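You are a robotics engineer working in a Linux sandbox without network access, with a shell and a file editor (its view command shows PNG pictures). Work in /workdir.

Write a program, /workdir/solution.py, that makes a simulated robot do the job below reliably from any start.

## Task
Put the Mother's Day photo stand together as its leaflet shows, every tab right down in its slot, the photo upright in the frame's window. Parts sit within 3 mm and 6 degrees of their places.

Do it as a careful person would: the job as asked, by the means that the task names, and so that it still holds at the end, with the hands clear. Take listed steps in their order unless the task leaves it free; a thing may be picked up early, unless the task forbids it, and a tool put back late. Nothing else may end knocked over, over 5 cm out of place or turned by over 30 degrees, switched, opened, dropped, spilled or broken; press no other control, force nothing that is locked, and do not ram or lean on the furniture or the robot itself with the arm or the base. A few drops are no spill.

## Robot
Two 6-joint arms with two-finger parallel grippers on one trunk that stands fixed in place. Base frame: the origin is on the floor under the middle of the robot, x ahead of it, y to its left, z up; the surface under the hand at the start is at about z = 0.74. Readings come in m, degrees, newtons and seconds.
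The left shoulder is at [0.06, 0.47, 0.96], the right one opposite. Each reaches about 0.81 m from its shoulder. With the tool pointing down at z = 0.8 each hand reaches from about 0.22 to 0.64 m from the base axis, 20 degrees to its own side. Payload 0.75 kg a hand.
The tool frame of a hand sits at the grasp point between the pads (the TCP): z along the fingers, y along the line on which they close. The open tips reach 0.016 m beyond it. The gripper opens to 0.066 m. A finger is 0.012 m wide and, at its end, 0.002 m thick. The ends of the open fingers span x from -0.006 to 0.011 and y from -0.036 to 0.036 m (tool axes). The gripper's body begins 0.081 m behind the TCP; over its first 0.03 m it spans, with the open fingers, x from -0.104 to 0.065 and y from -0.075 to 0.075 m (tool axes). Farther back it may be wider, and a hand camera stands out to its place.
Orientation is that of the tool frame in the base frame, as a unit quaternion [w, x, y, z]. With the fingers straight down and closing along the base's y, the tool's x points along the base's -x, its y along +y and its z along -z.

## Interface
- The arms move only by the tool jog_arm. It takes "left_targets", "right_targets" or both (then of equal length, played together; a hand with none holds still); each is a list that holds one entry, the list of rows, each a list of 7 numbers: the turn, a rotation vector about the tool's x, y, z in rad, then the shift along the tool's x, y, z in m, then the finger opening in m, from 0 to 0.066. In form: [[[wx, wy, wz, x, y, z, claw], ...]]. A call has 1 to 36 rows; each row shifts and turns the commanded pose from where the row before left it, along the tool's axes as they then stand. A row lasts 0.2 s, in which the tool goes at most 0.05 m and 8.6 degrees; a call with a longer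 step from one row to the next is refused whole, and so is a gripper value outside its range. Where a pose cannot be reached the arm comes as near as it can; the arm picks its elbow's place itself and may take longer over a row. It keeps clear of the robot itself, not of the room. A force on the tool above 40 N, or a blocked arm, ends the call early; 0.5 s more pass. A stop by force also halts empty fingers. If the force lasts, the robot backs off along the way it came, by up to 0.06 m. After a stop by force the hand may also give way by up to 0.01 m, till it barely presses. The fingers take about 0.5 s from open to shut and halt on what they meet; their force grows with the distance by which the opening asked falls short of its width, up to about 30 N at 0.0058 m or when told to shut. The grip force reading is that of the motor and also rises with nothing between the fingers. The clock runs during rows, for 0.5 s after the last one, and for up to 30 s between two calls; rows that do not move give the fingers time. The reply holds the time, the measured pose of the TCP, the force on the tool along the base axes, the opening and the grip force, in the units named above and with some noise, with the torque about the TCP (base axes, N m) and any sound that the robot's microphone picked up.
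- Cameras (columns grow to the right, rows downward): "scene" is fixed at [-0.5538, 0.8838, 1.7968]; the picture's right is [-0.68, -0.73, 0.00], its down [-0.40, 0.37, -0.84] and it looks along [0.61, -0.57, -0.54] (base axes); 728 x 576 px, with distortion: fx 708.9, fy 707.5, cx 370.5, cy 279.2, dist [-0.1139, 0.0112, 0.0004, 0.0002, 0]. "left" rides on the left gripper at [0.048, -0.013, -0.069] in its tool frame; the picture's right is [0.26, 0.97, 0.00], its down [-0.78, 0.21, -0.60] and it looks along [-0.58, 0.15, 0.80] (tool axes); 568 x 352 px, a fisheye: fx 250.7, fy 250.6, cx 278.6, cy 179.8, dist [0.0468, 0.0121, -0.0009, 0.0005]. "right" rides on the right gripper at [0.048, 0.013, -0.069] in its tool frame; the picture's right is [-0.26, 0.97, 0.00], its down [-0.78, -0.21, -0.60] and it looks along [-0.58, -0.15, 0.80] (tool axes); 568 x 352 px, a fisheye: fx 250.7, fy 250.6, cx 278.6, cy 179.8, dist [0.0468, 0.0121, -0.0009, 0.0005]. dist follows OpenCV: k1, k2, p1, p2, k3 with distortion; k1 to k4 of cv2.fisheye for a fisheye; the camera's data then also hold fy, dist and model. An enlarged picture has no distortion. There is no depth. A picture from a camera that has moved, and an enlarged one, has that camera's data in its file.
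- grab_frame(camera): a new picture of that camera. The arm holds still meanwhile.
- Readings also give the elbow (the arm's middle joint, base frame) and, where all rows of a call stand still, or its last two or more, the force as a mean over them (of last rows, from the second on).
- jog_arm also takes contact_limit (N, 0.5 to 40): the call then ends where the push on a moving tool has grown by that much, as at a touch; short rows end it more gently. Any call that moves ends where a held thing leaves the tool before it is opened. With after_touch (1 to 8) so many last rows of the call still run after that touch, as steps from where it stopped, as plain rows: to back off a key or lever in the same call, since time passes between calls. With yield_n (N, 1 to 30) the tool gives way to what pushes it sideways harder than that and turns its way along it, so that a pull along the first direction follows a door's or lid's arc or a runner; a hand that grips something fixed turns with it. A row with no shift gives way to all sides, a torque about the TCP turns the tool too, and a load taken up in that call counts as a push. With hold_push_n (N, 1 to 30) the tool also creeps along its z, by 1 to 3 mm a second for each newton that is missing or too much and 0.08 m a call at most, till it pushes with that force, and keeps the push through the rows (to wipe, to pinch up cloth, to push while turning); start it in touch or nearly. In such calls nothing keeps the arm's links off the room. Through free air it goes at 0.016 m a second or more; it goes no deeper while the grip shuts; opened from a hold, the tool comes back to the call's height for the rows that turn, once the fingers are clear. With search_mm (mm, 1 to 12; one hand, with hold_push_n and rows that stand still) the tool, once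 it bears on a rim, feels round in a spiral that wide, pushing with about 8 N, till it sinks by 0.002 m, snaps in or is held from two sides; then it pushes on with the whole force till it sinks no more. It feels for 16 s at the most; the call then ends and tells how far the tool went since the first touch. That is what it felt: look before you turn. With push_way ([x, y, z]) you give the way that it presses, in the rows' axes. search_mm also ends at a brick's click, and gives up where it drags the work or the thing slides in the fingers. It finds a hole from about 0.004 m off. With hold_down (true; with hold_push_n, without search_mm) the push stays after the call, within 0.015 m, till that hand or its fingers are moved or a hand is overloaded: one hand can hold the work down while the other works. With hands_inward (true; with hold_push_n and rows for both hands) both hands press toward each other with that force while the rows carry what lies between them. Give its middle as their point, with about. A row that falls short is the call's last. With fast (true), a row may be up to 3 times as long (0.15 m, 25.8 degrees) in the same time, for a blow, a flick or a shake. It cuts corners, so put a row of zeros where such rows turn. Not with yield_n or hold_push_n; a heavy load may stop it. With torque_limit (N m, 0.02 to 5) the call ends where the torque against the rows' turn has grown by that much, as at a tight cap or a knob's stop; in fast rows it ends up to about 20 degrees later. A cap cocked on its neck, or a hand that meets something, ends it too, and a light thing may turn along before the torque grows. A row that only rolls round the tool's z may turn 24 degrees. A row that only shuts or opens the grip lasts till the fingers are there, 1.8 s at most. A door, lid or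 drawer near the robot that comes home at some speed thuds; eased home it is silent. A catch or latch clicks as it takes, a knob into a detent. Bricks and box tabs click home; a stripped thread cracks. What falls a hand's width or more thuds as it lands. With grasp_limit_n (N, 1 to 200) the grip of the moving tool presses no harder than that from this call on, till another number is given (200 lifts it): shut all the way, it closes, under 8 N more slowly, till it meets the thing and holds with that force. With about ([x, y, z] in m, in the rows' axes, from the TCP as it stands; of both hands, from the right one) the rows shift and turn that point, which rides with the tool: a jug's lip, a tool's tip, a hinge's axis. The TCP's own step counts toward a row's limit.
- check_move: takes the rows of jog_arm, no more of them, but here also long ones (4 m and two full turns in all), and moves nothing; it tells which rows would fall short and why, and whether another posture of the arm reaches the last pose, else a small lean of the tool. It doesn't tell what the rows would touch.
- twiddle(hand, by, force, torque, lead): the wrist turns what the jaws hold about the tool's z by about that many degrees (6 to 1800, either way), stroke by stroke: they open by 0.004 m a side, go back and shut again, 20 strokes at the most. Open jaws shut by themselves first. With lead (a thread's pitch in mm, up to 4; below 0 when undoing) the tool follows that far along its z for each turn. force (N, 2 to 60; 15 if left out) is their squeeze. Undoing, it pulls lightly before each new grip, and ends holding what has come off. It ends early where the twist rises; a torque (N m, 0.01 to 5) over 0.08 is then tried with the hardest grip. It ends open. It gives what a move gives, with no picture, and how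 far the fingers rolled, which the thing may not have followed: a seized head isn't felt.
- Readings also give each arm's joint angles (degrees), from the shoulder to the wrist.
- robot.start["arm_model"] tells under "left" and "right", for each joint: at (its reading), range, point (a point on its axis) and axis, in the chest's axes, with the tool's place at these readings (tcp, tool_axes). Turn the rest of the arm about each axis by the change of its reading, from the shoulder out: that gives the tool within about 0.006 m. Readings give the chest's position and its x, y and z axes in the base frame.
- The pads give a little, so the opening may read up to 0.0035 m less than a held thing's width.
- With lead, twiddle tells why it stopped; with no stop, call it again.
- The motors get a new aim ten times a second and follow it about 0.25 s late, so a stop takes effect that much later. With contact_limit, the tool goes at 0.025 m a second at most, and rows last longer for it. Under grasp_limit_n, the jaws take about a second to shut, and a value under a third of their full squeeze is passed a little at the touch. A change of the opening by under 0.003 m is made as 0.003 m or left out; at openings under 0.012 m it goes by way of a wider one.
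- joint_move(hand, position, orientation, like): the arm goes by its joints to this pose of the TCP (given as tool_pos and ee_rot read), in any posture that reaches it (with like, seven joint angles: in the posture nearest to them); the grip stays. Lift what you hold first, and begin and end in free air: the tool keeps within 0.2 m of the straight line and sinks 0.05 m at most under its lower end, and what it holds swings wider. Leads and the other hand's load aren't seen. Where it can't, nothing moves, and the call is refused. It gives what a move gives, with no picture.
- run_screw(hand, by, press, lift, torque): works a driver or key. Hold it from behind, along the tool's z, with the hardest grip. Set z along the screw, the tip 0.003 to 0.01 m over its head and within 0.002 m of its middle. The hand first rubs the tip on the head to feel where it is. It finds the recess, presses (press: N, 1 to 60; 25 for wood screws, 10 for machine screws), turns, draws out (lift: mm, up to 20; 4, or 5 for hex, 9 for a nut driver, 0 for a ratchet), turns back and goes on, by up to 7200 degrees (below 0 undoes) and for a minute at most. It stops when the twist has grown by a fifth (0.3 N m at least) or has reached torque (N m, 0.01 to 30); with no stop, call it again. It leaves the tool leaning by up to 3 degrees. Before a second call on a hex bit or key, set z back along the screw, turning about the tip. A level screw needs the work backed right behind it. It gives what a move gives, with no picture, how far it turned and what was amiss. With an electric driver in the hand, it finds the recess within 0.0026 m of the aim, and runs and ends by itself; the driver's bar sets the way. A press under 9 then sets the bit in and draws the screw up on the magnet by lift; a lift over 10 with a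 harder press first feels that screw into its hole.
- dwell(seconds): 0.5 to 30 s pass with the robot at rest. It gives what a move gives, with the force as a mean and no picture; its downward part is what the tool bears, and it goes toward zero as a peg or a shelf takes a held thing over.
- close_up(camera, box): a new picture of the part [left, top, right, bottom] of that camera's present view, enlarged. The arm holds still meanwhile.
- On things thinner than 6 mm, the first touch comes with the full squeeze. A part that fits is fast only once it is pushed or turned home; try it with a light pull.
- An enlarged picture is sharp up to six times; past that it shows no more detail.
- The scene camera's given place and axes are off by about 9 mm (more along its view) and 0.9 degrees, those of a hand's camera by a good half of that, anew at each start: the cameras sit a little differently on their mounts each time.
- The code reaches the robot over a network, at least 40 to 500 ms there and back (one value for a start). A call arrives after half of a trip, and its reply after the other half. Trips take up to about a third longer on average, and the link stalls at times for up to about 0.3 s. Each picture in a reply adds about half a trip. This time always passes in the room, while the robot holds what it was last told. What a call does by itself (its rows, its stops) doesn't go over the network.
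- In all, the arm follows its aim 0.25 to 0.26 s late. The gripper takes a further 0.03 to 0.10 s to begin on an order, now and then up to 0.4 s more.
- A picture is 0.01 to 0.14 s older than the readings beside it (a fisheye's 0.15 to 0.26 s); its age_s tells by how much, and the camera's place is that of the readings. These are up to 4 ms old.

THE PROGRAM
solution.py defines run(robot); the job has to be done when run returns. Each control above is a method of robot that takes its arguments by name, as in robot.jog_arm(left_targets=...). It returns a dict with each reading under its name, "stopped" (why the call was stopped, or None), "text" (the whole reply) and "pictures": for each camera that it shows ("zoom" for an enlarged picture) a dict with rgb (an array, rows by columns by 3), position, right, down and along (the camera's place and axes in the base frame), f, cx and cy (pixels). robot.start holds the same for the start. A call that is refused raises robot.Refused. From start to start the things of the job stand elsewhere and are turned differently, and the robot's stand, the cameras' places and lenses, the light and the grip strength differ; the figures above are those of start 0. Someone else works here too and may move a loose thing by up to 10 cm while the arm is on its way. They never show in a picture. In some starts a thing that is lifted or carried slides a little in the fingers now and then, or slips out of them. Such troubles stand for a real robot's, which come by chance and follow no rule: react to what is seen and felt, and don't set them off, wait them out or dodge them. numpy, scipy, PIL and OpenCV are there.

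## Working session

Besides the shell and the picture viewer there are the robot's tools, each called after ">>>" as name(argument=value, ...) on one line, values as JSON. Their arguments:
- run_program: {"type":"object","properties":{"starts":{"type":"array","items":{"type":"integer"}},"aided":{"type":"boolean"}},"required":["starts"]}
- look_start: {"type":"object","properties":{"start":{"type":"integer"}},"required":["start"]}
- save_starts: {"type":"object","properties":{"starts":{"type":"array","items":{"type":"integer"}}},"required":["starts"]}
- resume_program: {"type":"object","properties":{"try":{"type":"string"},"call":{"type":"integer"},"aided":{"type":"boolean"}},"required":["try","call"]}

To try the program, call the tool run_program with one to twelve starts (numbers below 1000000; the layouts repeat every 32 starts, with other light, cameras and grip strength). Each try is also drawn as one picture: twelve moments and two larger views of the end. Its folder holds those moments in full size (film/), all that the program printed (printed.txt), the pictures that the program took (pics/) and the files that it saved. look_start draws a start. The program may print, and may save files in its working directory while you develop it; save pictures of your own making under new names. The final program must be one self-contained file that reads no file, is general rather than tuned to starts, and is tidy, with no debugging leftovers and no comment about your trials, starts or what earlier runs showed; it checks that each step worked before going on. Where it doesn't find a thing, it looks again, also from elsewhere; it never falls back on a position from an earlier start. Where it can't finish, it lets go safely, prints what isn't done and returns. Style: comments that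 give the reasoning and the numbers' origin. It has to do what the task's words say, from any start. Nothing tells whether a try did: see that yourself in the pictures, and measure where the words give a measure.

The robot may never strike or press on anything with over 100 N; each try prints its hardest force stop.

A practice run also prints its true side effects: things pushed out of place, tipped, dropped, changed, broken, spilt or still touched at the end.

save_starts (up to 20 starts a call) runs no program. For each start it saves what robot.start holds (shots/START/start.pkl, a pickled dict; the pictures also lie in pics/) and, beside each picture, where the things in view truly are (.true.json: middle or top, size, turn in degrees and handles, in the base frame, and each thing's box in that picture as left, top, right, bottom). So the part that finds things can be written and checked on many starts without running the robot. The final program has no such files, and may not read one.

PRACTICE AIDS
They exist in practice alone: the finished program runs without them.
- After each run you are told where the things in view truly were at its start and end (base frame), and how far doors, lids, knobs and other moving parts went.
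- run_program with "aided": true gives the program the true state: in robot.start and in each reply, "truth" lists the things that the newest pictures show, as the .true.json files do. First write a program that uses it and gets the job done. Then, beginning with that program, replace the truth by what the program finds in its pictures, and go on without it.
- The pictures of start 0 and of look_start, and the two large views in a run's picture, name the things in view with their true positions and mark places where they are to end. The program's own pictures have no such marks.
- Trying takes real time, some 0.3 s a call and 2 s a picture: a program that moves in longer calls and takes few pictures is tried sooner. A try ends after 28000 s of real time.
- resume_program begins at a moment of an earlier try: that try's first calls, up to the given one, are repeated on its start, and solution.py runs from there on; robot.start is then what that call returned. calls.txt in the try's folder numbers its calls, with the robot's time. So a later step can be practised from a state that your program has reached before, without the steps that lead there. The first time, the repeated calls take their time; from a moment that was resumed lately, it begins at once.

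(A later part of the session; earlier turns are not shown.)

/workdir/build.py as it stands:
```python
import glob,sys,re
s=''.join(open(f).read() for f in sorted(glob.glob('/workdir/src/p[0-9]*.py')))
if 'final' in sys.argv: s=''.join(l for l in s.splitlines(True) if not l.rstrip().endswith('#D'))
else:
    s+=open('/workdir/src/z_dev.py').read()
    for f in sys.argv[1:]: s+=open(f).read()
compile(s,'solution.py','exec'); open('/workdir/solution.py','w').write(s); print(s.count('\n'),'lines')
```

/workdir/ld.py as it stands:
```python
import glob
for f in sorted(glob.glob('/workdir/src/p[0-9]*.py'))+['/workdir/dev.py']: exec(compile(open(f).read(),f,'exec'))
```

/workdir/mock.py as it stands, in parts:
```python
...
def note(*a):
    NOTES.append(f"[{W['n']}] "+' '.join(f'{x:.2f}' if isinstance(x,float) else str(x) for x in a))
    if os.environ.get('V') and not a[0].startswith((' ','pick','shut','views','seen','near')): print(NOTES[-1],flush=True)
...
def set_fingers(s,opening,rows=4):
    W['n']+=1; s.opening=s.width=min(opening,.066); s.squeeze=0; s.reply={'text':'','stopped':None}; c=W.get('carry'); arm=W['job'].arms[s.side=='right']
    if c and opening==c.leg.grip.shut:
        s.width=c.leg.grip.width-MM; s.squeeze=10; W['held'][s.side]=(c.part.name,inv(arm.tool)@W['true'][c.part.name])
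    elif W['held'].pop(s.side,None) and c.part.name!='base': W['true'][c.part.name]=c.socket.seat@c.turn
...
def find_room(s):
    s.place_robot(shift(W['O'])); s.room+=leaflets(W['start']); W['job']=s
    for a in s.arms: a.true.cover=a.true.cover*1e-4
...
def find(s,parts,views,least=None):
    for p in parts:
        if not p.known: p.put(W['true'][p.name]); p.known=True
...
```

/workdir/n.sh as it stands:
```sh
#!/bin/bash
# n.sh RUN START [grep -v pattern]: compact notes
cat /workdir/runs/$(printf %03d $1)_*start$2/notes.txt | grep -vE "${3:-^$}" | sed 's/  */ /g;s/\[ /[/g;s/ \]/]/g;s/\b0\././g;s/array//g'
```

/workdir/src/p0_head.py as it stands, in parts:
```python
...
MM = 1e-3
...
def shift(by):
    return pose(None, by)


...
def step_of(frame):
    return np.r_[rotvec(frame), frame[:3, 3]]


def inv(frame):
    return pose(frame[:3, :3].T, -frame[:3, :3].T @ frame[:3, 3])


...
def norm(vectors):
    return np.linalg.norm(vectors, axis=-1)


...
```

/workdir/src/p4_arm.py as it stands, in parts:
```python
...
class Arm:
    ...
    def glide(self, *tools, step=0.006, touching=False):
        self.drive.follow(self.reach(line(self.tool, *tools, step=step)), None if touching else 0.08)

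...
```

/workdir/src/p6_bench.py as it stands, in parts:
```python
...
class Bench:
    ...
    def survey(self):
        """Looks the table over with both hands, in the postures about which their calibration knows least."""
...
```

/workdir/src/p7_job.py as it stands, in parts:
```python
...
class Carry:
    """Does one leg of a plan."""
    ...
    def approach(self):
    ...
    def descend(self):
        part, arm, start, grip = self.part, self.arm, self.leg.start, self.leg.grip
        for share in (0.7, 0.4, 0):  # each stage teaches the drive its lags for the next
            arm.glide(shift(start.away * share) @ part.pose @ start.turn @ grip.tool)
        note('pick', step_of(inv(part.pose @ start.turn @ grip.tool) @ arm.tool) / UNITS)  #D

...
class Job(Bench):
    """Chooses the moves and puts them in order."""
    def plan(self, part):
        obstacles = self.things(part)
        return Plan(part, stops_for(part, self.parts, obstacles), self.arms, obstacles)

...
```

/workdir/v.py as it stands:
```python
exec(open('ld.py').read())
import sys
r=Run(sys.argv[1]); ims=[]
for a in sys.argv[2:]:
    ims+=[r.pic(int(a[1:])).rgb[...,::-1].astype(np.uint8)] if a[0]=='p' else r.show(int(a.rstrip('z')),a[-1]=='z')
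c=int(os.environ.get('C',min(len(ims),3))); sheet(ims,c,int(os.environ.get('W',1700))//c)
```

```bash
cd /workdir && ./n.sh 33 64 'cam ' | awk -F'[][]' '$2>=640 && $2<=880' | grep -n "ADVANCE tall" ; ./n.sh 33 64 'cam |fit' | awk -F'[][]' '$2>=700 && $2<=880' | cut -c1-200
```

```text
108:[732] ADVANCE tall rose 
181:[803] ADVANCE tall rose 
[701] shut 19.20 18.00 .90 
[703] holding 1.00 19.20
[707] holding 1.00 19.20
[714] views [-111. 68. 122.] [-108. 92. 28.]
[714] seen True True [-.07 .49 -.58 .73 -1. 12.16]
[714] room 15.00 [.74 .01 .57]
[716] near [-.41 .47 3.49] peck [-.01 .21 .05 -.03 .68 -2.3] [.5 1.1 2.9]
[722] views [-108. 92. 28.] [-148. -3. 169.]
[722] seen True True [-.8 .54 .26 -.23 .42 -2.07]
[722] check True [-.2 .46 -.]
[723] sink [.34 -.18 .26 .17 1.02 -16.72] [1.6 .9 1.3]
[723] IN second short rose 1
[732] views [-147. -3. 169.] [-56. 165. 28.]
[732] seen True True [1.69 -1.47 -. .05 .09 -20.09]
[732] checkpoint 171.28
[732] ADVANCE tall rose 
[744] sighting red [-125.36 -324.84 755.78] 3 .85 605 1.80
[744] sighting red [-125.34 -324.8 755.74] 3 .84 606 1.93
[744] PLAN tall rose .73 [('right', .018000000000000002, ([-.92, . , -.38]))]
[752] pick [-.1 -.11 .19 .32 .92 -.39]
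[754] shut 19.20 18.00 .60 
[756] holding .99 19.20
[760] holding .98 19.20
[768] views [-91. 91. 179.] [-48. 173. 34.]
[768] seen True True [.77 2.92 -.25 -3.24 .06 11.2]
[768] room 15.00 [.6 -2.36 1.45]
[770] near [.08 .07 4.09] peck [-.16 .47 -.04 -1.43 -.58 -3.75] [-.7 -1.6 2.9]
[776] views [-49. 171. 33.] [-112. 78. 188.]
[776] seen True True [.55 -.17 .1 -2.03 5.08 -4.42]
[776] check False [-1.94 5.08 .01]
[778] holding .96 19.20
[784] views [-112. 83. 188.] [-164. 152. 56.]
[784] seen True True [.2 -.85 -.56 3.06 -4.18 8.72]
[784] room 15.00 [.6 -.71 1.53]
[786] near [-1.67 -.72 2.63] peck [.16 -.08 .3 -.57 .31 -1.34] [-2.3 -3.4 3.]
[787] sink [-.05 -.13 .13 -1.03 -.08 -4.45] [-1.7 -2.9 2.4]
[793] views [-164. 148. 56.] [-115. 112. 249.]
[793] seen True True [.1 .03 .29 -.82 -.1 -2.7]
[793] check True [-.82 -.09 .]
[794] sink [-.25 .17 .2 -2.14 -1.5 -17.75] [-2.3 -4.1 2.9]
[794] IN tall rose 2
[803] views [-114. 112. 249.] [-145. 151. 46.]
[803] seen True False [. -. . . . -20.]
[803] checkpoint 182.15
[803] ADVANCE tall rose 
[815] sighting red [-89.67 43.97 755.63] 1 .08 85 .62
[815] sighting red [-88.65 43.63 755.94] 1 .09 89 .62
[815] sighting red [143.73 -151.95 755.68] 1 .05 20 .55
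[815] sighting red [141.6 -167.21 760.88] 1 .13 55 .25
[815] sighting red [62.73 -129.79 769.12] 1 .50 119 .60
[815] sighting red [58.54 -130.16 762.47] 1 .47 85 .60
[815] sighting red [-77.45 17.75 768.83] 1 .11 65 .44
[815] sighting red [-76.87 28.6 766.2] 1 .07 82 .60
[815] sighting red [160.44 -160.62 746.56] 1 .41 17 .28
[815] sighting red [144.25 -169.09 758.36] 1 .09 47 .28
[815] sighting red [-84.82 38.14 759.88] 1 .06 79 .66
[815] sighting red [-91.16 41.07 757.05] 1 .12 76 .59
[879] sighting red [222.23 -206.91 778.98] 1 .00 25 .46
[879] sighting red [227.73 -209.37 776.09] 1 .00 3 .47
[879] TROUBLE the tall rose is nowhere to be seen
[879] checkpoint 195.92
```

```bash
cd /workdir && cat > k1.py <<'E'
import pickle,sys,numpy as np
np.set_printoptions(precision=4,suppress=True,linewidth=200)
L,F,M=pickle.load(open(f'runs/{sys.argv[1]}/log.pkl','rb'))
for i in range(int(sys.argv[2])-1,int(sys.argv[3])):
    n,k,o=L[i]; s=sys.argv[4]
    if n=='jog_arm':
        r=np.array(list(k.values())[0][0]); print(i+1,list(k)[0],len(r),'rows',r[0],r[:,:6].sum(0))
        print('   ',o['t'],o[s+'_tool_pos'],o[s+'_ft_force'],o[s+'_torque'],o[s+'_width'],o[s+'_grip_force'],'|',o['text'][:int(sys.argv[5])].replace('\n',' '))
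    else: print(i+1,n,k)
E
python3 k1.py 033_start36 626 633 right 260; ls runs/033_start36 runs/033_start64 | head -80
```

```text
626 grab_frame {'camera': 'right'}
627 right_targets 4 rows [-0.0171 -0.0272 -0.0047 -0.013   0.0032  0.0187  0.045 ] [-0.0164 -0.0241 -0.0054 -0.0154  0.0034  0.0278]
    1803.7 [0.4789, -0.2038, 0.8324] [-2.7, -1.1, 0.9] [-0.09, 0.05, -0.03] 0.045 0.1 | t: 1803.7 left_tool_pos: [0.3551, 0.4703, 1.068] left_ee_rot: [0.171, 0.0, 0.985, -0.002] left_ft_force: [4.0, -0.2, 2.9] left_torque: [0.03, -0.08, 0.01] left_width: 0.0362 left_grip_force: 0.0 left_joint angles: [-0.2, -24.9, 0.0, 115.1, 0.3, 70.1, -0.4] lef
628 right_targets 4 rows [-0.0009 -0.0012 -0.001  -0.003   0.0005  0.0054  0.045 ] [-0.0033 -0.0056 -0.0016 -0.0056  0.0016  0.0151]
    1805.2 [0.4817, -0.2056, 0.8164] [-2.6, -2.0, 1.7] [-0.1, 0.06, -0.06] 0.045 0.1 | t: 1805.2 left_tool_pos: [0.3551, 0.4703, 1.068] left_ee_rot: [0.171, 0.0, 0.985, -0.002] left_ft_force: [4.1, -0.8, 2.0] left_torque: [0.06, -0.09, 0.03] left_width: 0.0362 left_grip_force: 0.0 left_joint angles: [-0.2, -24.9, 0.0, 115.1, 0.3, 70.1, -0.4] lef
629 right_targets 5 rows [-0.0009 -0.0017 -0.0007 -0.0014  0.0004  0.0047  0.045 ] [ 0.0005  0.0028  0.0017 -0.004   0.0003  0.0183]
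    1806.9 [0.4865, -0.2057, 0.7986] [-3.7, -2.3, 1.6] [-0.09, 0.06, -0.09] 0.045 0.2 | t: 1806.9 left_tool_pos: [0.3551, 0.4703, 1.068] left_ee_rot: [0.171, 0.0, 0.985, -0.002] left_ft_force: [4.7, -0.1, 2.4] left_torque: [0.02, -0.09, -0.04] left_width: 0.0362 left_grip_force: 0.2 left_joint angles: [-0.2, -24.9, 0.0, 115.1, 0.3, 70.1, -0.4] le
630 right_targets 4 rows [0. 0. 0. 0. 0. 0. 0.] [0. 0. 0. 0. 0. 0.]
    1808.0 [0.4961, -0.2102, 0.8052] [3.5, 0.4, 2.5] [-0.01, -0.04, -0.04] 0.0443 0.0 | t: 1808.0 left_tool_pos: [0.3549, 0.47, 1.0684] left_ee_rot: [0.172, 0.0, 0.985, -0.003] left_ft_force: [-0.1, -0.4, -0.4] left_mean force: [4.72, 0.03, 1.74] left_torque: [0.01, -0.03, 0.01] left_width: 0.0362 left_grip_force: 0.1 left_joint angles: [-0.3, -2
631 right_targets 2 rows [ 0.0148  0.0208  0.0091  0.0101 -0.0038 -0.0086  0.    ] [ 0.0148  0.0208  0.0091  0.0101 -0.0038 -0.0086]
    1809.6 [0.494, -0.2073, 0.8053] [3.0, 2.0, -2.5] [-0.07, 0.04, -0.06] 0.0 14.9 | t: 1809.6 left_tool_pos: [0.3549, 0.4702, 1.0684] left_ee_rot: [0.172, 0.0, 0.985, -0.003] left_ft_force: [-0.8, -0.5, -0.8] left_torque: [0.05, -0.07, 0.01] left_width: 0.0362 left_grip_force: 0.0 left_joint angles: [-0.4, -25.0, 0.0, 115.1, 0.5, 70.1, -0.4] 
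632 right_targets 4 rows [0.    0.    0.    0.    0.    0.    0.045] [0. 0. 0. 0. 0. 0.]
    1811.5 [0.494, -0.2069, 0.8075] [1.0, 0.3, -1.8] [0.08, -0.03, 0.05] 0.0455 0.0 | t: 1811.5 left_tool_pos: [0.3549, 0.4702, 1.0684] left_ee_rot: [0.172, 0.0, 0.985, -0.003] left_ft_force: [-0.2, -0.6, -0.4] left_mean force: [-0.18, -0.65, -0.44] left_torque: [0.01, -0.04, 0.0] left_width: 0.0362 left_grip_force: 0.0 left_joint angles: [-0.4
633 right_targets 13 rows [ 0.0168  0.0063 -0.0026  0.0041 -0.0051 -0.0141  0.045 ] [ 0.018   0.0038 -0.0037  0.0155 -0.0062 -0.0562]
    1814.8 [0.4793, -0.2024, 0.8597] [3.1, 1.6, -3.1] [0.06, -0.07, 0.11] 0.0455 0.1 | t: 1814.8 left_tool_pos: [0.3549, 0.4702, 1.0684] left_ee_rot: [0.172, 0.0, 0.985, -0.003] left_ft_force: [0.0, 0.0, -0.1] left_torque: [0.05, -0.03, 0.0] left_width: 0.0362 left_grip_force: 0.1 left_joint angles: [-0.4, -25.0, 0.0, 115.1, 0.5, 70.1, -0.4] lef
runs/033_start36:
calls.txt
film
film.png
log.pkl
notes.txt
odd.pkl
pics
printed.txt
solution.py
start.pkl
state1027.pkl
state1079.pkl
state111.pkl
state140.pkl
state169.pkl
state239.pkl
state274.pkl
state396.pkl
state428.pkl
state470.pkl
state514.pkl
state550.pkl
state585.pkl
state619.pkl
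state633.pkl
state685.pkl
state735.pkl
state794.pkl
state854.pkl
state916.pkl
state976.pkl

runs/033_start64:
calls.txt
film
film.png
log.pkl
notes.txt
odd.pkl
pics
printed.txt
solution.py
start.pkl
state1049.pkl
state1128.pkl
state1206.pkl
state1288.pkl
state136.pkl
state1371.pkl
state1452.pkl
state1474.pkl
state1550.pkl
state168.pkl
state173.pkl
state212.pkl
state248.pkl
state306.pkl
state372.pkl
state436.pkl
state492.pkl
state50.pkl
state552.pkl
state596.pkl
state650.pkl
state682.pkl
state732.pkl
state803.pkl
state879.pkl
state898.pkl
state91.pkl
state968.pkl
```

View /workdir/runs/033_start64/film.png

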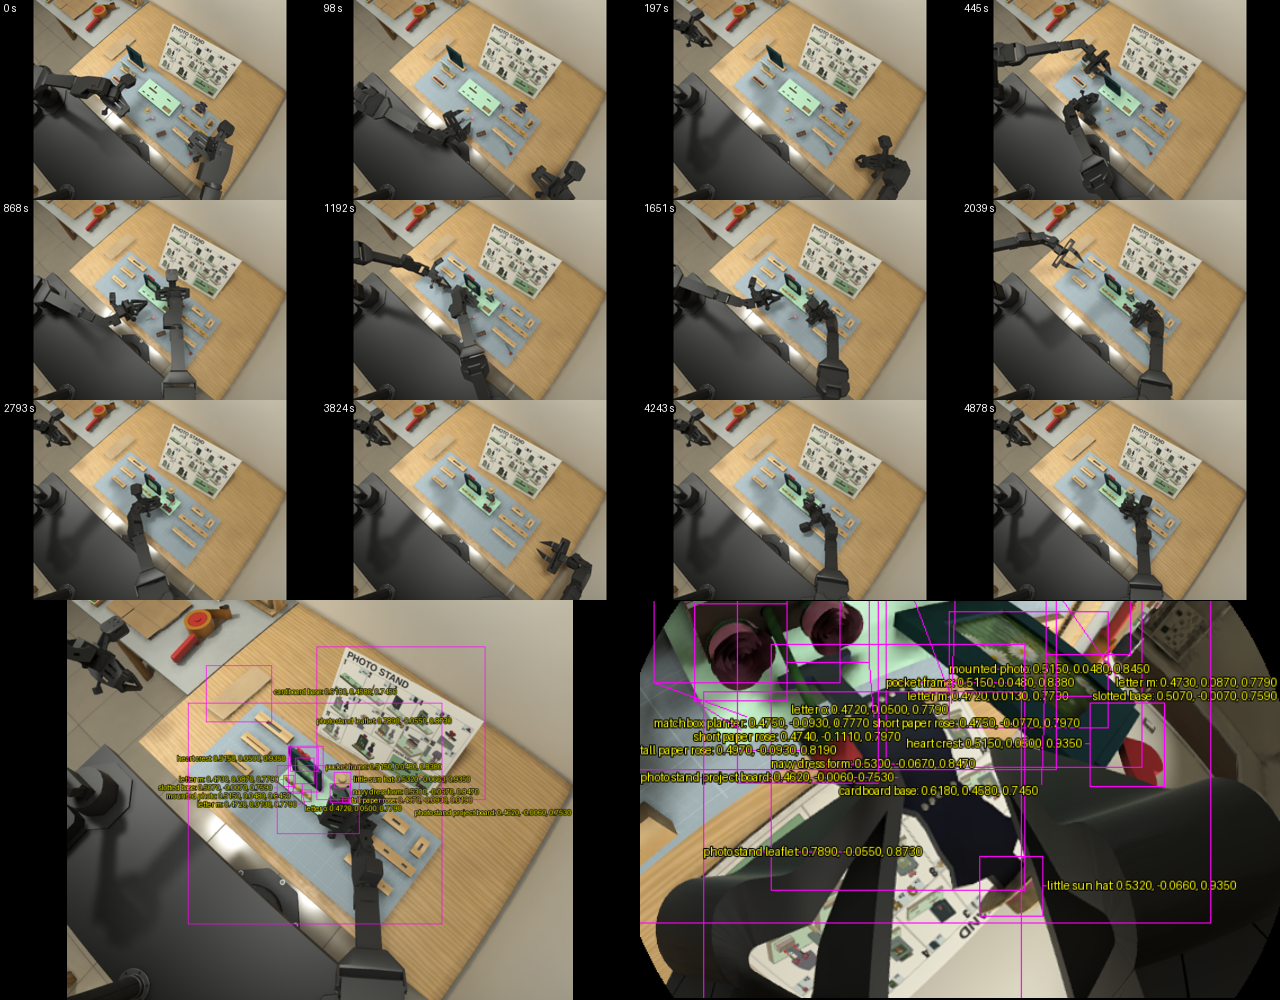

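```bash
cd /workdir && ./n.sh 33 64 'cam ' | awk -F'[][]' '$2>=760 && $2<=803' | grep -E "tall rose" ; python3 k1.py 033_start64 785 803 right 0 | cut -c1-200; C=3 W=1800 python3 v.py 33.64 p790 p793 p800 p803 p809 p812
```

```text
[768] fit662 tall rose .99 70 [.6 -2.49 1.44 -.22 -.99 .5]
[776] fit671 tall rose .76 70 [.16 .8 .5 -1.07 -.04 -1.04]
[784] fit681 tall rose .97 160 [-.19 .85 -.41 .99 .5 .99]
[793] fit690 tall rose .82 78 [.05 -.23 .12 1.76 -.04 -.72]
[794] IN tall rose 2
[803] fit699 tall rose .06 140 [-2.46 1.82 .01 .12 .16 -.18]
[803] ADVANCE tall rose 
785 right_targets 5 rows [ 0.0019 -0.0208 -0.015  -0.016  -0.0045  0.0053  0.0201] [ 0.0099 -0.0318 -0.0176 -0.0192 -0.0085  0.0059]
    2166.5 [0.4432, -0.079, 0.8585] [-1.1, -3.6, 2.5] [0.02, -0.03, -0.01] 0.0192 0.3 | 
786 right_targets 5 rows [-0.0023  0.0068  0.0042 -0.0007  0.001   0.0007  0.0201] [-0.0056  0.0089  0.0094 -0.0037  0.0023  0.004 ]
    2168.2 [0.4441, -0.0787, 0.8543] [-2.3, -3.4, 3.0] [-0.03, 0.1, 0.02] 0.0192 0.5 | 
787 right_targets 4 rows [ 0.0021 -0.0014  0.0014 -0.0005 -0.0007 -0.0013  0.0201] [ 0.0007 -0.0028 -0.0047 -0.0028 -0.0021 -0.0008]
    2169.7 [0.4436, -0.0788, 0.8512] [-1.7, -2.9, 2.4] [-0.06, 0.13, 0.1] 0.0192 0.2 | 
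788 grab_frame {'camera': 'left'}
789 close_up {'camera': 'left', 'box': [223, 31, 343, 150]}
790 left_targets 36 rows [-0.0169 -0.0215 -0.0356 -0.0167  0.0121 -0.0055  0.036 ] [-0.4241  0.6053 -2.9517 -0.009   0.0749 -0.1158]
    2178.5 [0.4436, -0.079, 0.851] [-1.4, -4.3, 1.9] [0.01, 0.1, 0.07] 0.0192 0.3 | 
791 left_targets 10 rows [-0.0094 -0.0169  0.0016 -0.003   0.0029  0.0122  0.036 ] [-0.0093 -0.0166  0.0016  0.0192 -0.0037  0.0696]
    2181.2 [0.4436, -0.0789, 0.8509] [-2.0, -3.4, 2.3] [-0.02, 0.06, 0.09] 0.0192 0.9 | 
792 grab_frame {'camera': 'left'}
793 close_up {'camera': 'left', 'box': [229, 13, 323, 108]}
794 right_targets 3 rows [ 0.0026  0.0037  0.0012 -0.0063 -0.001   0.0019  0.0201] [ 0.0002  0.0026  0.0017 -0.0131 -0.0013  0.0045]
    2183.8 [0.4423, -0.08, 0.836] [-2.3, -4.1, 2.9] [-0.02, 0.13, 0.02] 0.0189 0.1 | 
795 right_targets 2 rows [ 0.0028 -0.0003  0.0007  0.0047  0.002  -0.0032  0.0201] [ 0.0028 -0.0003  0.0007  0.0047  0.002  -0.0032]
    2184.9 [0.4422, -0.0799, 0.836] [0.1, 0.4, -1.6] [0.02, -0.04, 0.01] 0.0189 0.2 | 
796 right_targets 4 rows [0.    0.    0.    0.    0.    0.    0.031] [0. 0. 0. 0. 0. 0.]
    2186.6 [0.4422, -0.0799, 0.836] [-0.3, 0.3, -1.5] [-0.02, -0.13, -0.07] 0.031 0.1 | 
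797 right_targets 13 rows [ 0.0017  0.0089 -0.0003  0.0087 -0.0002 -0.0067  0.031 ] [ 0.0007  0.0131 -0.0009  0.0329  0.0003 -0.0429]
    2189.9 [0.4175, -0.0857, 0.876] [3.0, 3.6, -3.4] [-0.01, 0.08, 0.07] 0.031 0.0 | 
798 grab_frame {'camera': 'left'}
799 close_up {'camera': 'left', 'box': [231, 18, 325, 113]}
800 left_targets 36 rows [ 0.0014 -0.0119  0.0234 -0.0041  0.0013  0.0002  0.036 ] [ 0.5768 -0.4662  2.8295 -0.0081 -0.046   0.0721]
    2198.9 [0.4174, -0.0858, 0.876] [2.5, 3.8, -2.6] [0.03, 0.1, 0.08] 0.031 0.2 | 
801 left_targets 1 rows [ 0.    -0.     0.    -0.     0.     0.     0.036] [0. 0. 0. 0. 0. 0.]
    2199.8 [0.4174, -0.0858, 0.876] [2.5, 3.2, -2.8] [0.0, 0.08, 0.09] 0.031 0.0 | 
802 grab_frame {'camera': 'left'}
803 close_up {'camera': 'left', 'box': [223, 44, 332, 153]}Traceback (most recent call last):
  File "/workdir/v.py", line 5, in <module>
    ims+=[r.pic(int(a[1:])).rgb[...,::-1].astype(np.uint8)] if a[0]=='p' else r.show(int(a.rstrip('z')),a[-1]=='z')
          ^^^^^^^^^^^^^^^^^^^^^
AttributeError: 'NoneType' object has no attribute 'rgb'
```

View /workdir/view/a.png

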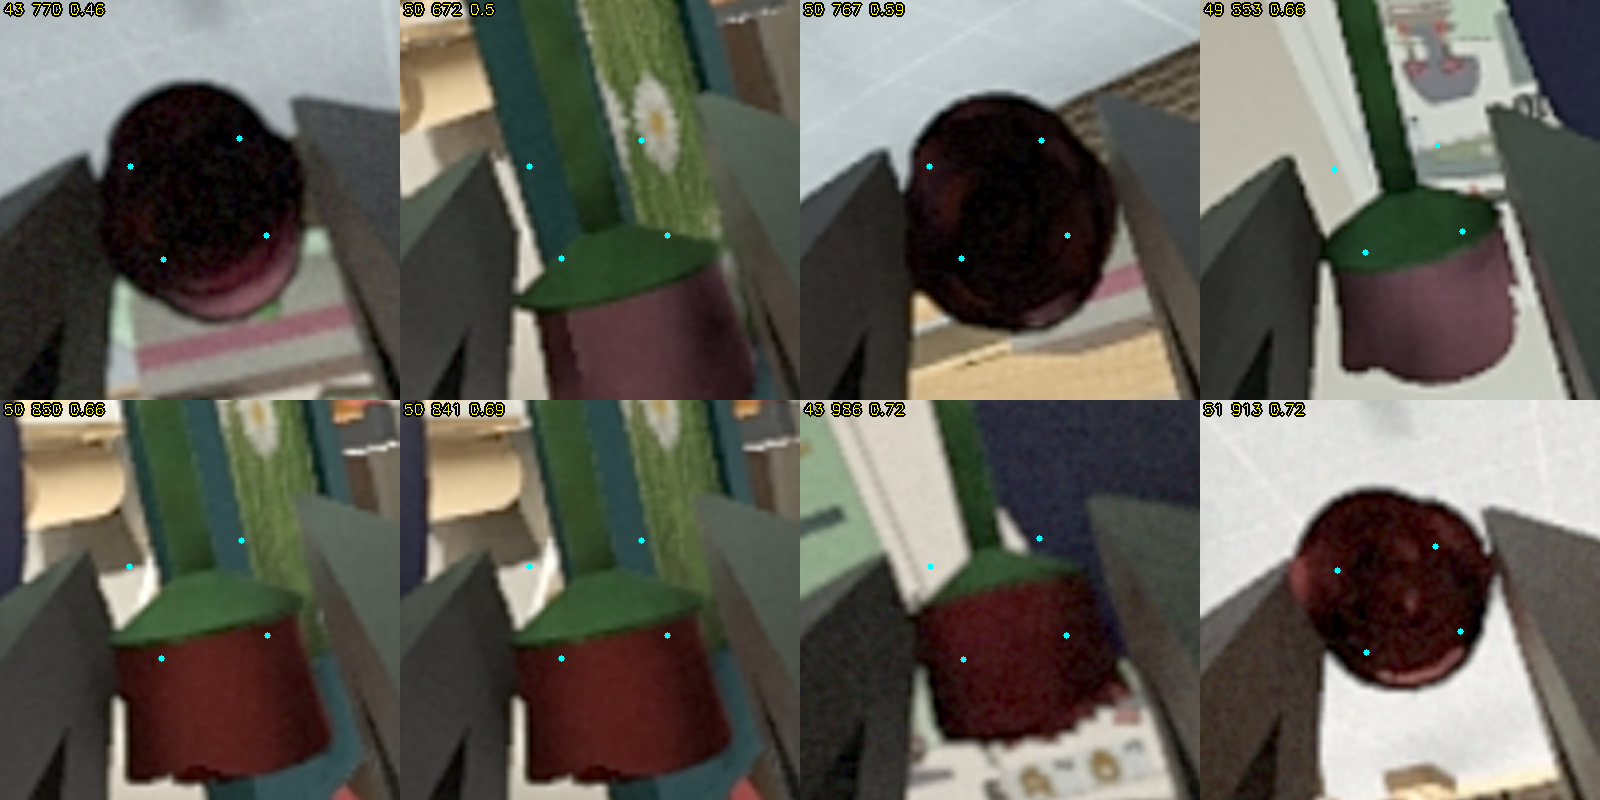

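```bash
cd /workdir && C=4 W=1800 python3 v.py 33.64 p772 p776 p780 p784 p789 p793 p799 p803
```

```text
(no output)
```

View /workdir/view/a.png

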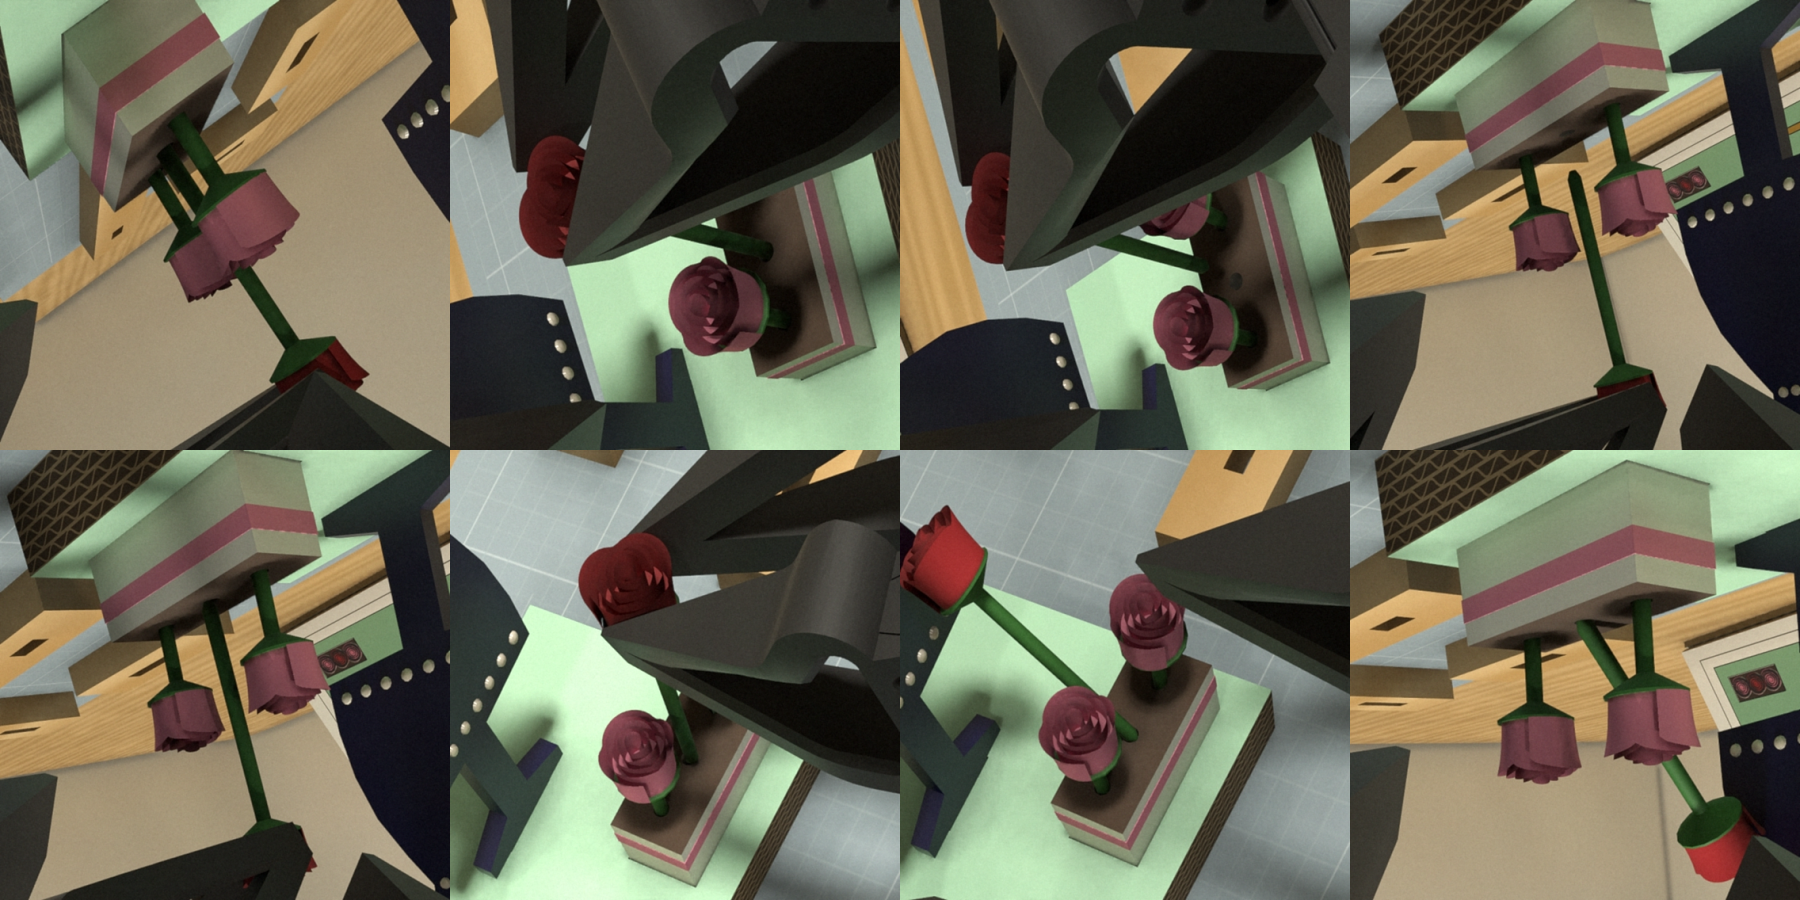

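```bash
cd /workdir && cat > k2.py <<'E'
import pickle,sys,numpy as np
L,F,M=pickle.load(open(f'runs/{sys.argv[1]}/log.pkl','rb'))
last={}
for i,(n,k,o) in enumerate(L):
    for t in o.get('truth') or []:
        if any(w in t['name'] for w in sys.argv[2:]):
            l=last.setdefault(t['name'],[])
            c=np.array(t['centre'])
            m=[u for u in l if np.linalg.norm(u[0]-c)<.004]
            if m: m[0][2]=i+1
            else: l.append([c,i+1,i+1,t.get('yaw'),t.get('tilt')])
for n,l in last.items():
    for u in l: print(n,u[0].round(3),u[1:],)
E
python3 k2.py 033_start36 tall planter; python3 - <<'E'
import pickle
L,F,M=pickle.load(open('/workdir/runs/033_start36/log.pkl','rb'))
print(L[628][2]['text'][-700:]); print(); print(L[629][2]['text'][-1000:])
E
```

```text
matchbox planter [0.299 0.084 0.763] [1, 948, -38.0, 0]
matchbox planter [0.299 0.085 0.797] [949, 949, -38.0, 1]
matchbox planter [ 0.474 -0.092  0.809] [950, 950, -89.0, 0]
matchbox planter [ 0.475 -0.093  0.795] [951, 960, -89.0, 1]
matchbox planter [ 0.474 -0.092  0.788] [961, 961, -90.0, 0]
matchbox planter [ 0.475 -0.092  0.782] [962, 965, -90.0, 0]
matchbox planter [ 0.474 -0.092  0.777] [966, 1144, -90.0, 1]
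tall paper rose [ 0.544 -0.206  0.755] [1, 1101, -15.0, 83]
tall paper rose [ 0.546 -0.205  0.797] [1102, 1103, -14.0, 86]
tall paper rose [ 0.473 -0.107  0.908] [1104, 1104, 153.0, 38]
tall paper rose [ 0.474 -0.094  0.851] [1105, 1105, 180.0, 4]
tall paper rose [ 0.476 -0.094  0.84 ] [1106, 1114, 179.0, 4]
tall paper rose [ 0.474 -0.092  0.832] [1115, 1115, 179.0, 1]
tall paper rose [ 0.474 -0.092  0.825] [1116, 1121, 179.0, 0]
tall paper rose [ 0.473 -0.092  0.809] [1122, 1144, 179.0, 0]
171, 0.0, 0.985, -0.002]
left_ft_force: [4.7, -0.1, 2.4]
left_torque: [0.02, -0.09, -0.04]
left_width: 0.0362
left_grip_force: 0.2
left_joint angles: [-0.2, -24.9, 0.0, 115.1, 0.3, 70.1, -0.4]
left_elbow: [-0.012, 0.4699, 1.2568]
right_tool_pos: [0.4865, -0.2057, 0.7986]
right_ee_rot: [-0.014, 0.967, -0.025, 0.253]
right_ft_force: [-3.7, -2.3, 1.6]
right_torque: [-0.09, 0.06, -0.09]
right_width: 0.045
right_grip_force: 0.2
right_joint angles: [38.5, 31.5, 0.0, 103.4, -40.9, 26.7, -104.4]
right_elbow: [0.2219, -0.3409, 1.1849]
right joints allow a turn about the tool's z of: [280.0, -70.0]
chest position: [-0.0001, -0.0001, 0.96]
chest axes: [[1.0, 0.0, 0.0], [0.0, 1.0, 0.0], [0.0, 0.0, 1.0]]

1.0684]
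left_ee_rot: [0.172, 0.0, 0.985, -0.003]
left_ft_force: [-0.1, -0.4, -0.4]
left_mean force: [4.72, 0.03, 1.74]
left_torque: [0.01, -0.03, 0.01]
left_width: 0.0362
left_grip_force: 0.1
left_joint angles: [-0.3, -25.0, 0.0, 115.1, 0.5, 70.1, -0.4]
left_elbow: [-0.0128, 0.47, 1.2569]
right_tool_pos: [0.4961, -0.2102, 0.8052]
right_ee_rot: [-0.01, 0.963, -0.028, 0.268]
right_ft_force: [3.5, 0.4, 2.5]
right_mean force: [-3.32, -13.23, 16.65]
right_torque: [-0.01, -0.04, -0.04]
right_width: 0.0443
right_grip_force: 0.0
right_joint angles: [37.9, 31.3, 0.0, 102.8, -43.7, 27.1, -102.7]
right_elbow: [0.2228, -0.3429, 1.1848]
right joints allow a turn about the tool's z of: [280.0, -70.0]
chest position: [-0.0001, -0.0001, 0.96]
chest axes: [[1.0, 0.0, 0.0], [0.0, 1.0, 0.0], [0.0, 0.0, 1.0]]
stops so far: 1, the hardest at 157 N
stopped in row 1 (right hand): the force on the tool passed its limit at 157 N (the readings are from after the stop); the commanded pose is now the measured one
```

```bash
cd /workdir && sed -n '/^class Evidence/,$p' src/p3_vision.py
```

```text
class Evidence:
    """For each pixel of a picture, how much better each paint explains it than the known bodies do."""

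    def __init__(self, view, picture, bodies):
        self.view, self.picture, self.maps = view, picture, {}
        pixels = picture.grid(4)
        depth, paint = (found.reshape(pixels.shape[:2]) for found in view.cast(picture, pixels, bodies)[:2])
        self.depth = np.where(picture.shows(pixels), depth, 0)
        self.tones = tone(cv2.GaussianBlur(picture.rgb, None, 0.6)) - picture.tint
        self.known = np.full(self.tones.shape[:2], 99, np.float32)
        for index in np.unique(paint):  # near a border, the paint of either side will do
            near = cv2.resize(cv2.dilate(np.uint8(paint == index), np.ones((3, 3))), tuple(picture.size)) > 0
            self.known[near] = np.minimum(self.known[near], mismatch(self.tones[near], index) if index else -1)

    def odds(self, paint):
        """Logarithmic, and bounded both ways, so that no few pixels decide."""
        if paint not in self.maps:
            likely = np.exp(-mismatch(self.tones, paint) / 2) + 0.02
            self.maps[paint] = np.log(likely / (np.exp(-self.known / 2) + 0.02)) * (self.known >= 0) * bool(paint)
        return self.maps[paint]

    def score(self, shape, poses):
        """The mean odds over the shape's skin, for each of its poses."""
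        points, normals, paints = (column[::len(column) // 130 + 1] for column in shape.skin)
        seen = inv(self.view.pose) @ poses
        turns = seen[:, :3, :3].transpose(0, 2, 1)
        points = points @ turns + seen[:, None, :3, 3]
        far = norm(points)
        column, row = (self.picture.project(points) + 0.5).clip(0, self.picture.size - 4).astype(int).transpose(2, 0, 1)
        weight = -((normals @ turns * points).sum(-1) / far).clip(None, 0)
        weight *= far < self.depth[row // 4, column // 4] * 1.03
        return sum((self.odds(paint)[row[:, paints == paint], column[:, paints == paint]]
                    * weight[:, paints == paint]).sum(1) for paint in set(paints)) * 4 / len(paints)


def lattice(xs, ys, z, yaws):
    """Level poses at all pairings of these places (mm) and turns (degrees)."""
    turns = np.array([pose(rot(Z * yaw * DEG)) for yaw in yaws])
    return (np.array([spot(x, y, z) for x in xs for y in ys])[:, None] @ turns).reshape(-1, 4, 4)


def level_spread(degrees, mm):
    """The covariance of a step for something that stays flat on the table."""
    return spread(np.array([0.01, 0.01, degrees]), np.array([mm, mm, 0.01]))


def climb(score, poses, about, doubt):
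    """Keeps the best of some poses, scatters new ones round them by turns about a point, and so on, ever closer."""
    random = np.random.default_rng(0)
    for shrink in np.geomspace(1, 0.15, 8):
        best = poses[np.argsort(-score(poses))[:12]]
        steps = random.normal(size=(len(best) * 25, 6)) * np.sqrt(np.diag(doubt)) * shrink
        poses = np.r_[best, best.repeat(25, 0) @ shift(about) @ motions(steps) @ shift(-about)]
    return poses[score(poses).argmax()]


def find_board(view, parts):
    """The scene camera's view as it stands in the board's frame, or None. The board is found by its colours
    first, and then by its edges."""
    bodies = BOARD + [part for part in parts if part.known]
    poses = lattice(range(320, 650, 15), range(-255, 260, 15), 0, range(-24, 25, 6))
    for _ in range(3):  # each round knows the colour cast better
        evidence = Evidence(view, view.pictures[0], [Body('table', ROOM[0].shape, shift(X * 0.5))])
        guess = poses[sum(evidence.score(body.shape, poses @ body.pose) for body in bodies
                          if body.name in ('base', 'mat', 'frame')).argmax()]
        seen = view.moved(inv(guess))
        seen.balance(bodies + ROOM)
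        fit = Fit([seen], bodies, ROOM, spot(0, 0, MAT_TOP), spread(np.array([1, 1, 3]), 12), spacing=4)
        if fit.share > 0.6:
            return seen.moved(inv(fit.moved))
    return None


def lock_on(view, bodies, doubt):
    """Roughly places a view whose pose is in too much doubt to go by edges: it lays the patches of colour that the
    bodies should show on those in the picture."""
    picture = view.pictures[0]
    pixels = picture.grid(4)
    depth, paint, _, owner = view.cast(picture, pixels, bodies)
    free = picture.shows(pixels) & (owner < len(bodies)).reshape(pixels.shape[:2])
    tones = tone(picture.sample(pixels)) - picture.tint
    liking = np.array([1 / (1 + mismatch(tones, index) / 3) for index in range(len(TONES))])
    liking = (liking - 0.4) * free
    chosen = np.concatenate([some[::len(some) // 150 + 1] for some in
                             (np.flatnonzero(paint == index) for index in range(1, len(TONES)))])
    points = picture.rays(pixels.reshape(-1, 2)[chosen]) * depth[chosen, None]

    def score(poses):
        seen = picture.project(points @ poses[:, :3, :3].transpose(0, 2, 1) + poses[:, None, :3, 3])
        column, row = (seen.clip(0, picture.size - 1) // 4).astype(int).transpose(2, 0, 1)
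        return liking[paint[chosen], row, column].sum(1) / (free[row, column].sum(1) + 50)

    guesses = motions(np.random.default_rng(0).multivariate_normal(np.zeros(6), doubt, 2000))
    best = climb(score, guesses, np.median(points, 0), spread(2, 7))
    return view.moved(view.pose @ inv(best) @ inv(view.pose))


def buried(points):
    """How far the points lie under the mat's or the table's top."""
    over_mat = ((points > MAT.low + 3 * MM) & (points < MAT.high - 3 * MM))[..., :2].all(-1)
    return (np.where(over_mat, MAT_TOP, TABLE_TOP) * MM - points[..., 2]).clip(0)


def at_rest(kind, at):
    """The pose, lifted out of the table. A round part gets the spin that has one of its grips level."""
    level = unit(np.cross(Z, at[:3, 2]) + Y * 1e-6)
    turn = np.c_[np.cross(level, at[:3, 2]), level, at[:3, 2]] if kind.round else at[:3, :3]
    return pose(turn, at[:3, 3] + Z * buried(apply(at, kind.shape.corners)).max())


def sightings(kind, evidence, bodies, places):
    """Poses in which a part of this kind shows, each with a merit. Its main colour is sought over the places
    first; where that shows, the whole part is turned and shifted till its colours and then its edges fit."""
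    heart, blob = kind.heart, Shape(slab(0, 0, 12, 12, (2, 14), list(COLOURS)[kind.paint]), pitch=4)
    warmth = np.array([seen.score(blob, places) for seen in evidence])
    total, found = warmth.sum(0), []
    # It may lie as it does on a level top, or lean on something in any way.
    choices = (np.array([pose(rot(Z * yaw * DEG) @ rest[:3, :3]) for rest in kind.rests for yaw in range(0, 360, 4)]),
               motions(np.c_[Rotation.random(500, random_state=0).as_rotvec(), np.zeros((500, 3))]))
    for _ in range(6):
        index = total.argmax()
        if total[index] <= 0:
            break
        place = places[index, :3, 3] + Z * 0.011
        total[norm(places[:, :2, 3] - place[:2]) < 0.025] = 0
        best = [evidence[i] for i in np.argsort([norm(seen.view.pose[:3, 3] - place) for seen in evidence])
                if warmth[i, index]][:7]

        def score(poses):
            corners = kind.shape.corners[::3] @ poses[:, :3, :3].transpose(0, 2, 1) + poses[:, None, :3, 3]
            return (sum(seen.score(kind.shape, poses) for seen in best) / (len(best) + 1)
                    - (buried(corners).max(1) / 0.015) ** 2)

        for turns in choices:
            at = shift(place) @ turns[0] @ shift(-heart)
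            for doubt in spread(15, 6), spread(8, 3):  # a thin stem tells the turn only once the place is right
                at = climb(score, np.r_[[at], shift(apply(at, heart)) @ turns @ shift(-heart)], heart, doubt)
            for doubt in spread(6, 2), spread(3, 1):
                fit = Fit([seen.view for seen in best], [Body('part', kind.shape, at)], bodies, at @ shift(heart),
                          doubt, 3)
                at = fit.moved @ at
            if buried(apply(at, kind.shape.corners)).max() < 4 * MM:
                found.append(((fit.found / (fit.count + 20) - 0.45) * max(score(at[None])[0] + 0.3, 0.1),
                              at_rest(kind, at)))
            note('  sighting', list(COLOURS)[kind.paint], apply(at, kind.middle) / MM, len(best), fit.share, fit.count, score(at[None])[0])  #D
    return found


def find_leaflet(views, bodies):
    """The leaflet as an obstacle. It is sought all along the strip behind the mat; if its edges aren't found,
    it is taken to fill all of that."""
    fits = [Fit(views, [Body('leaflet', LEAFLET, at)], bodies, at, level_spread(5, 18), spacing=5)
            for at in lattice([185], range(-125, 126, 50), TABLE_TOP, (-6, 6))]
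    fit = max(fits, key=lambda fit: fit.share)
    places = [fit.moved @ fit.frame] if fit.share > 0.6 else [spot(135, y, TABLE_TOP) for y in (-120, 120)]
    return [Body('leaflet', LEAFLET, at) for at in places]
```

```bash
cd /workdir; cat src/x6.py
```

```text
# frame and letters only; the first pecks of the O and the right M are made to miss
Job.unfinished = lambda s: [p for p in s.parts[2:3] + s.parts[7:10] if p.socket is not p.home]
Job.cornered = lambda s, p: False
_peck, _aim = Carry.peck, Carry.aim
def _pk(s):
    s.n = getattr(s, 'n', 0) + 1
    s.off = 0.002 * (s.n <= {'letter O': 9, 'right letter M': 5}.get(s.part.name, 0))
    try: return _peck(s)
    finally: s.off = 0
Carry.peck = _pk
Carry.aim = lambda s, *a, **k: shift(X * getattr(s, 'off', 0)) @ _aim(s, *a, **k)
_adv = Job.advance
def _a(s):
    if len(LOG) > 560: raise SystemError('too long')
    _adv(s)
Job.advance = _a
```

```bash
cd /workdir
cat > src/x7.py <<'E'

def _asm(s):
    s.find_room(); s.find([p for p in s.parts if not p.known], s.survey())
    part = s.parts[9]; c = Carry(s, part, s.plan(part).legs[0]); c.approach(); c.descend()
    arm, d, w = c.arm, c.arm.drive, c.leg.grip.width
    at = part.pose @ c.leg.start.turn @ c.leg.grip.tool; res = {}
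    def fast(): d.set_fingers(0)
    def staged():
        for o in w + 3 * MM, w, w - 3 * MM: d.set_fingers(o, 1)
        d.set_fingers(0)
    def one(): d.set_fingers(w, 1); d.set_fingers(0)
    for rep in range(6):
        for off in 0, 1, -1, 2, -2, 3.5, -3.5:
            for f in fast, one, staged:
                try:
                    arm.glide(at @ shift([0, off * MM, -6 * MM]), at @ shift(Y * off * MM)); o = step_of(inv(at) @ arm.tool)[4] / MM
                    f(); note(f.__name__, o, d.width / MM, d.squeeze, d.force)
                except Trouble as t:
                    note(f.__name__, o, 'STOP', t); res.setdefault(f.__name__, []).append((round(o, 1), str(t)[40:125]))
                d.set_fingers(w + 13 * MM, 1)
    print(res); arm.glide(shift(Z * .06) @ arm.tool)
Job.assemble = _asm
E
python3 build.py src/x7.py
```

```text
2213 lines
```

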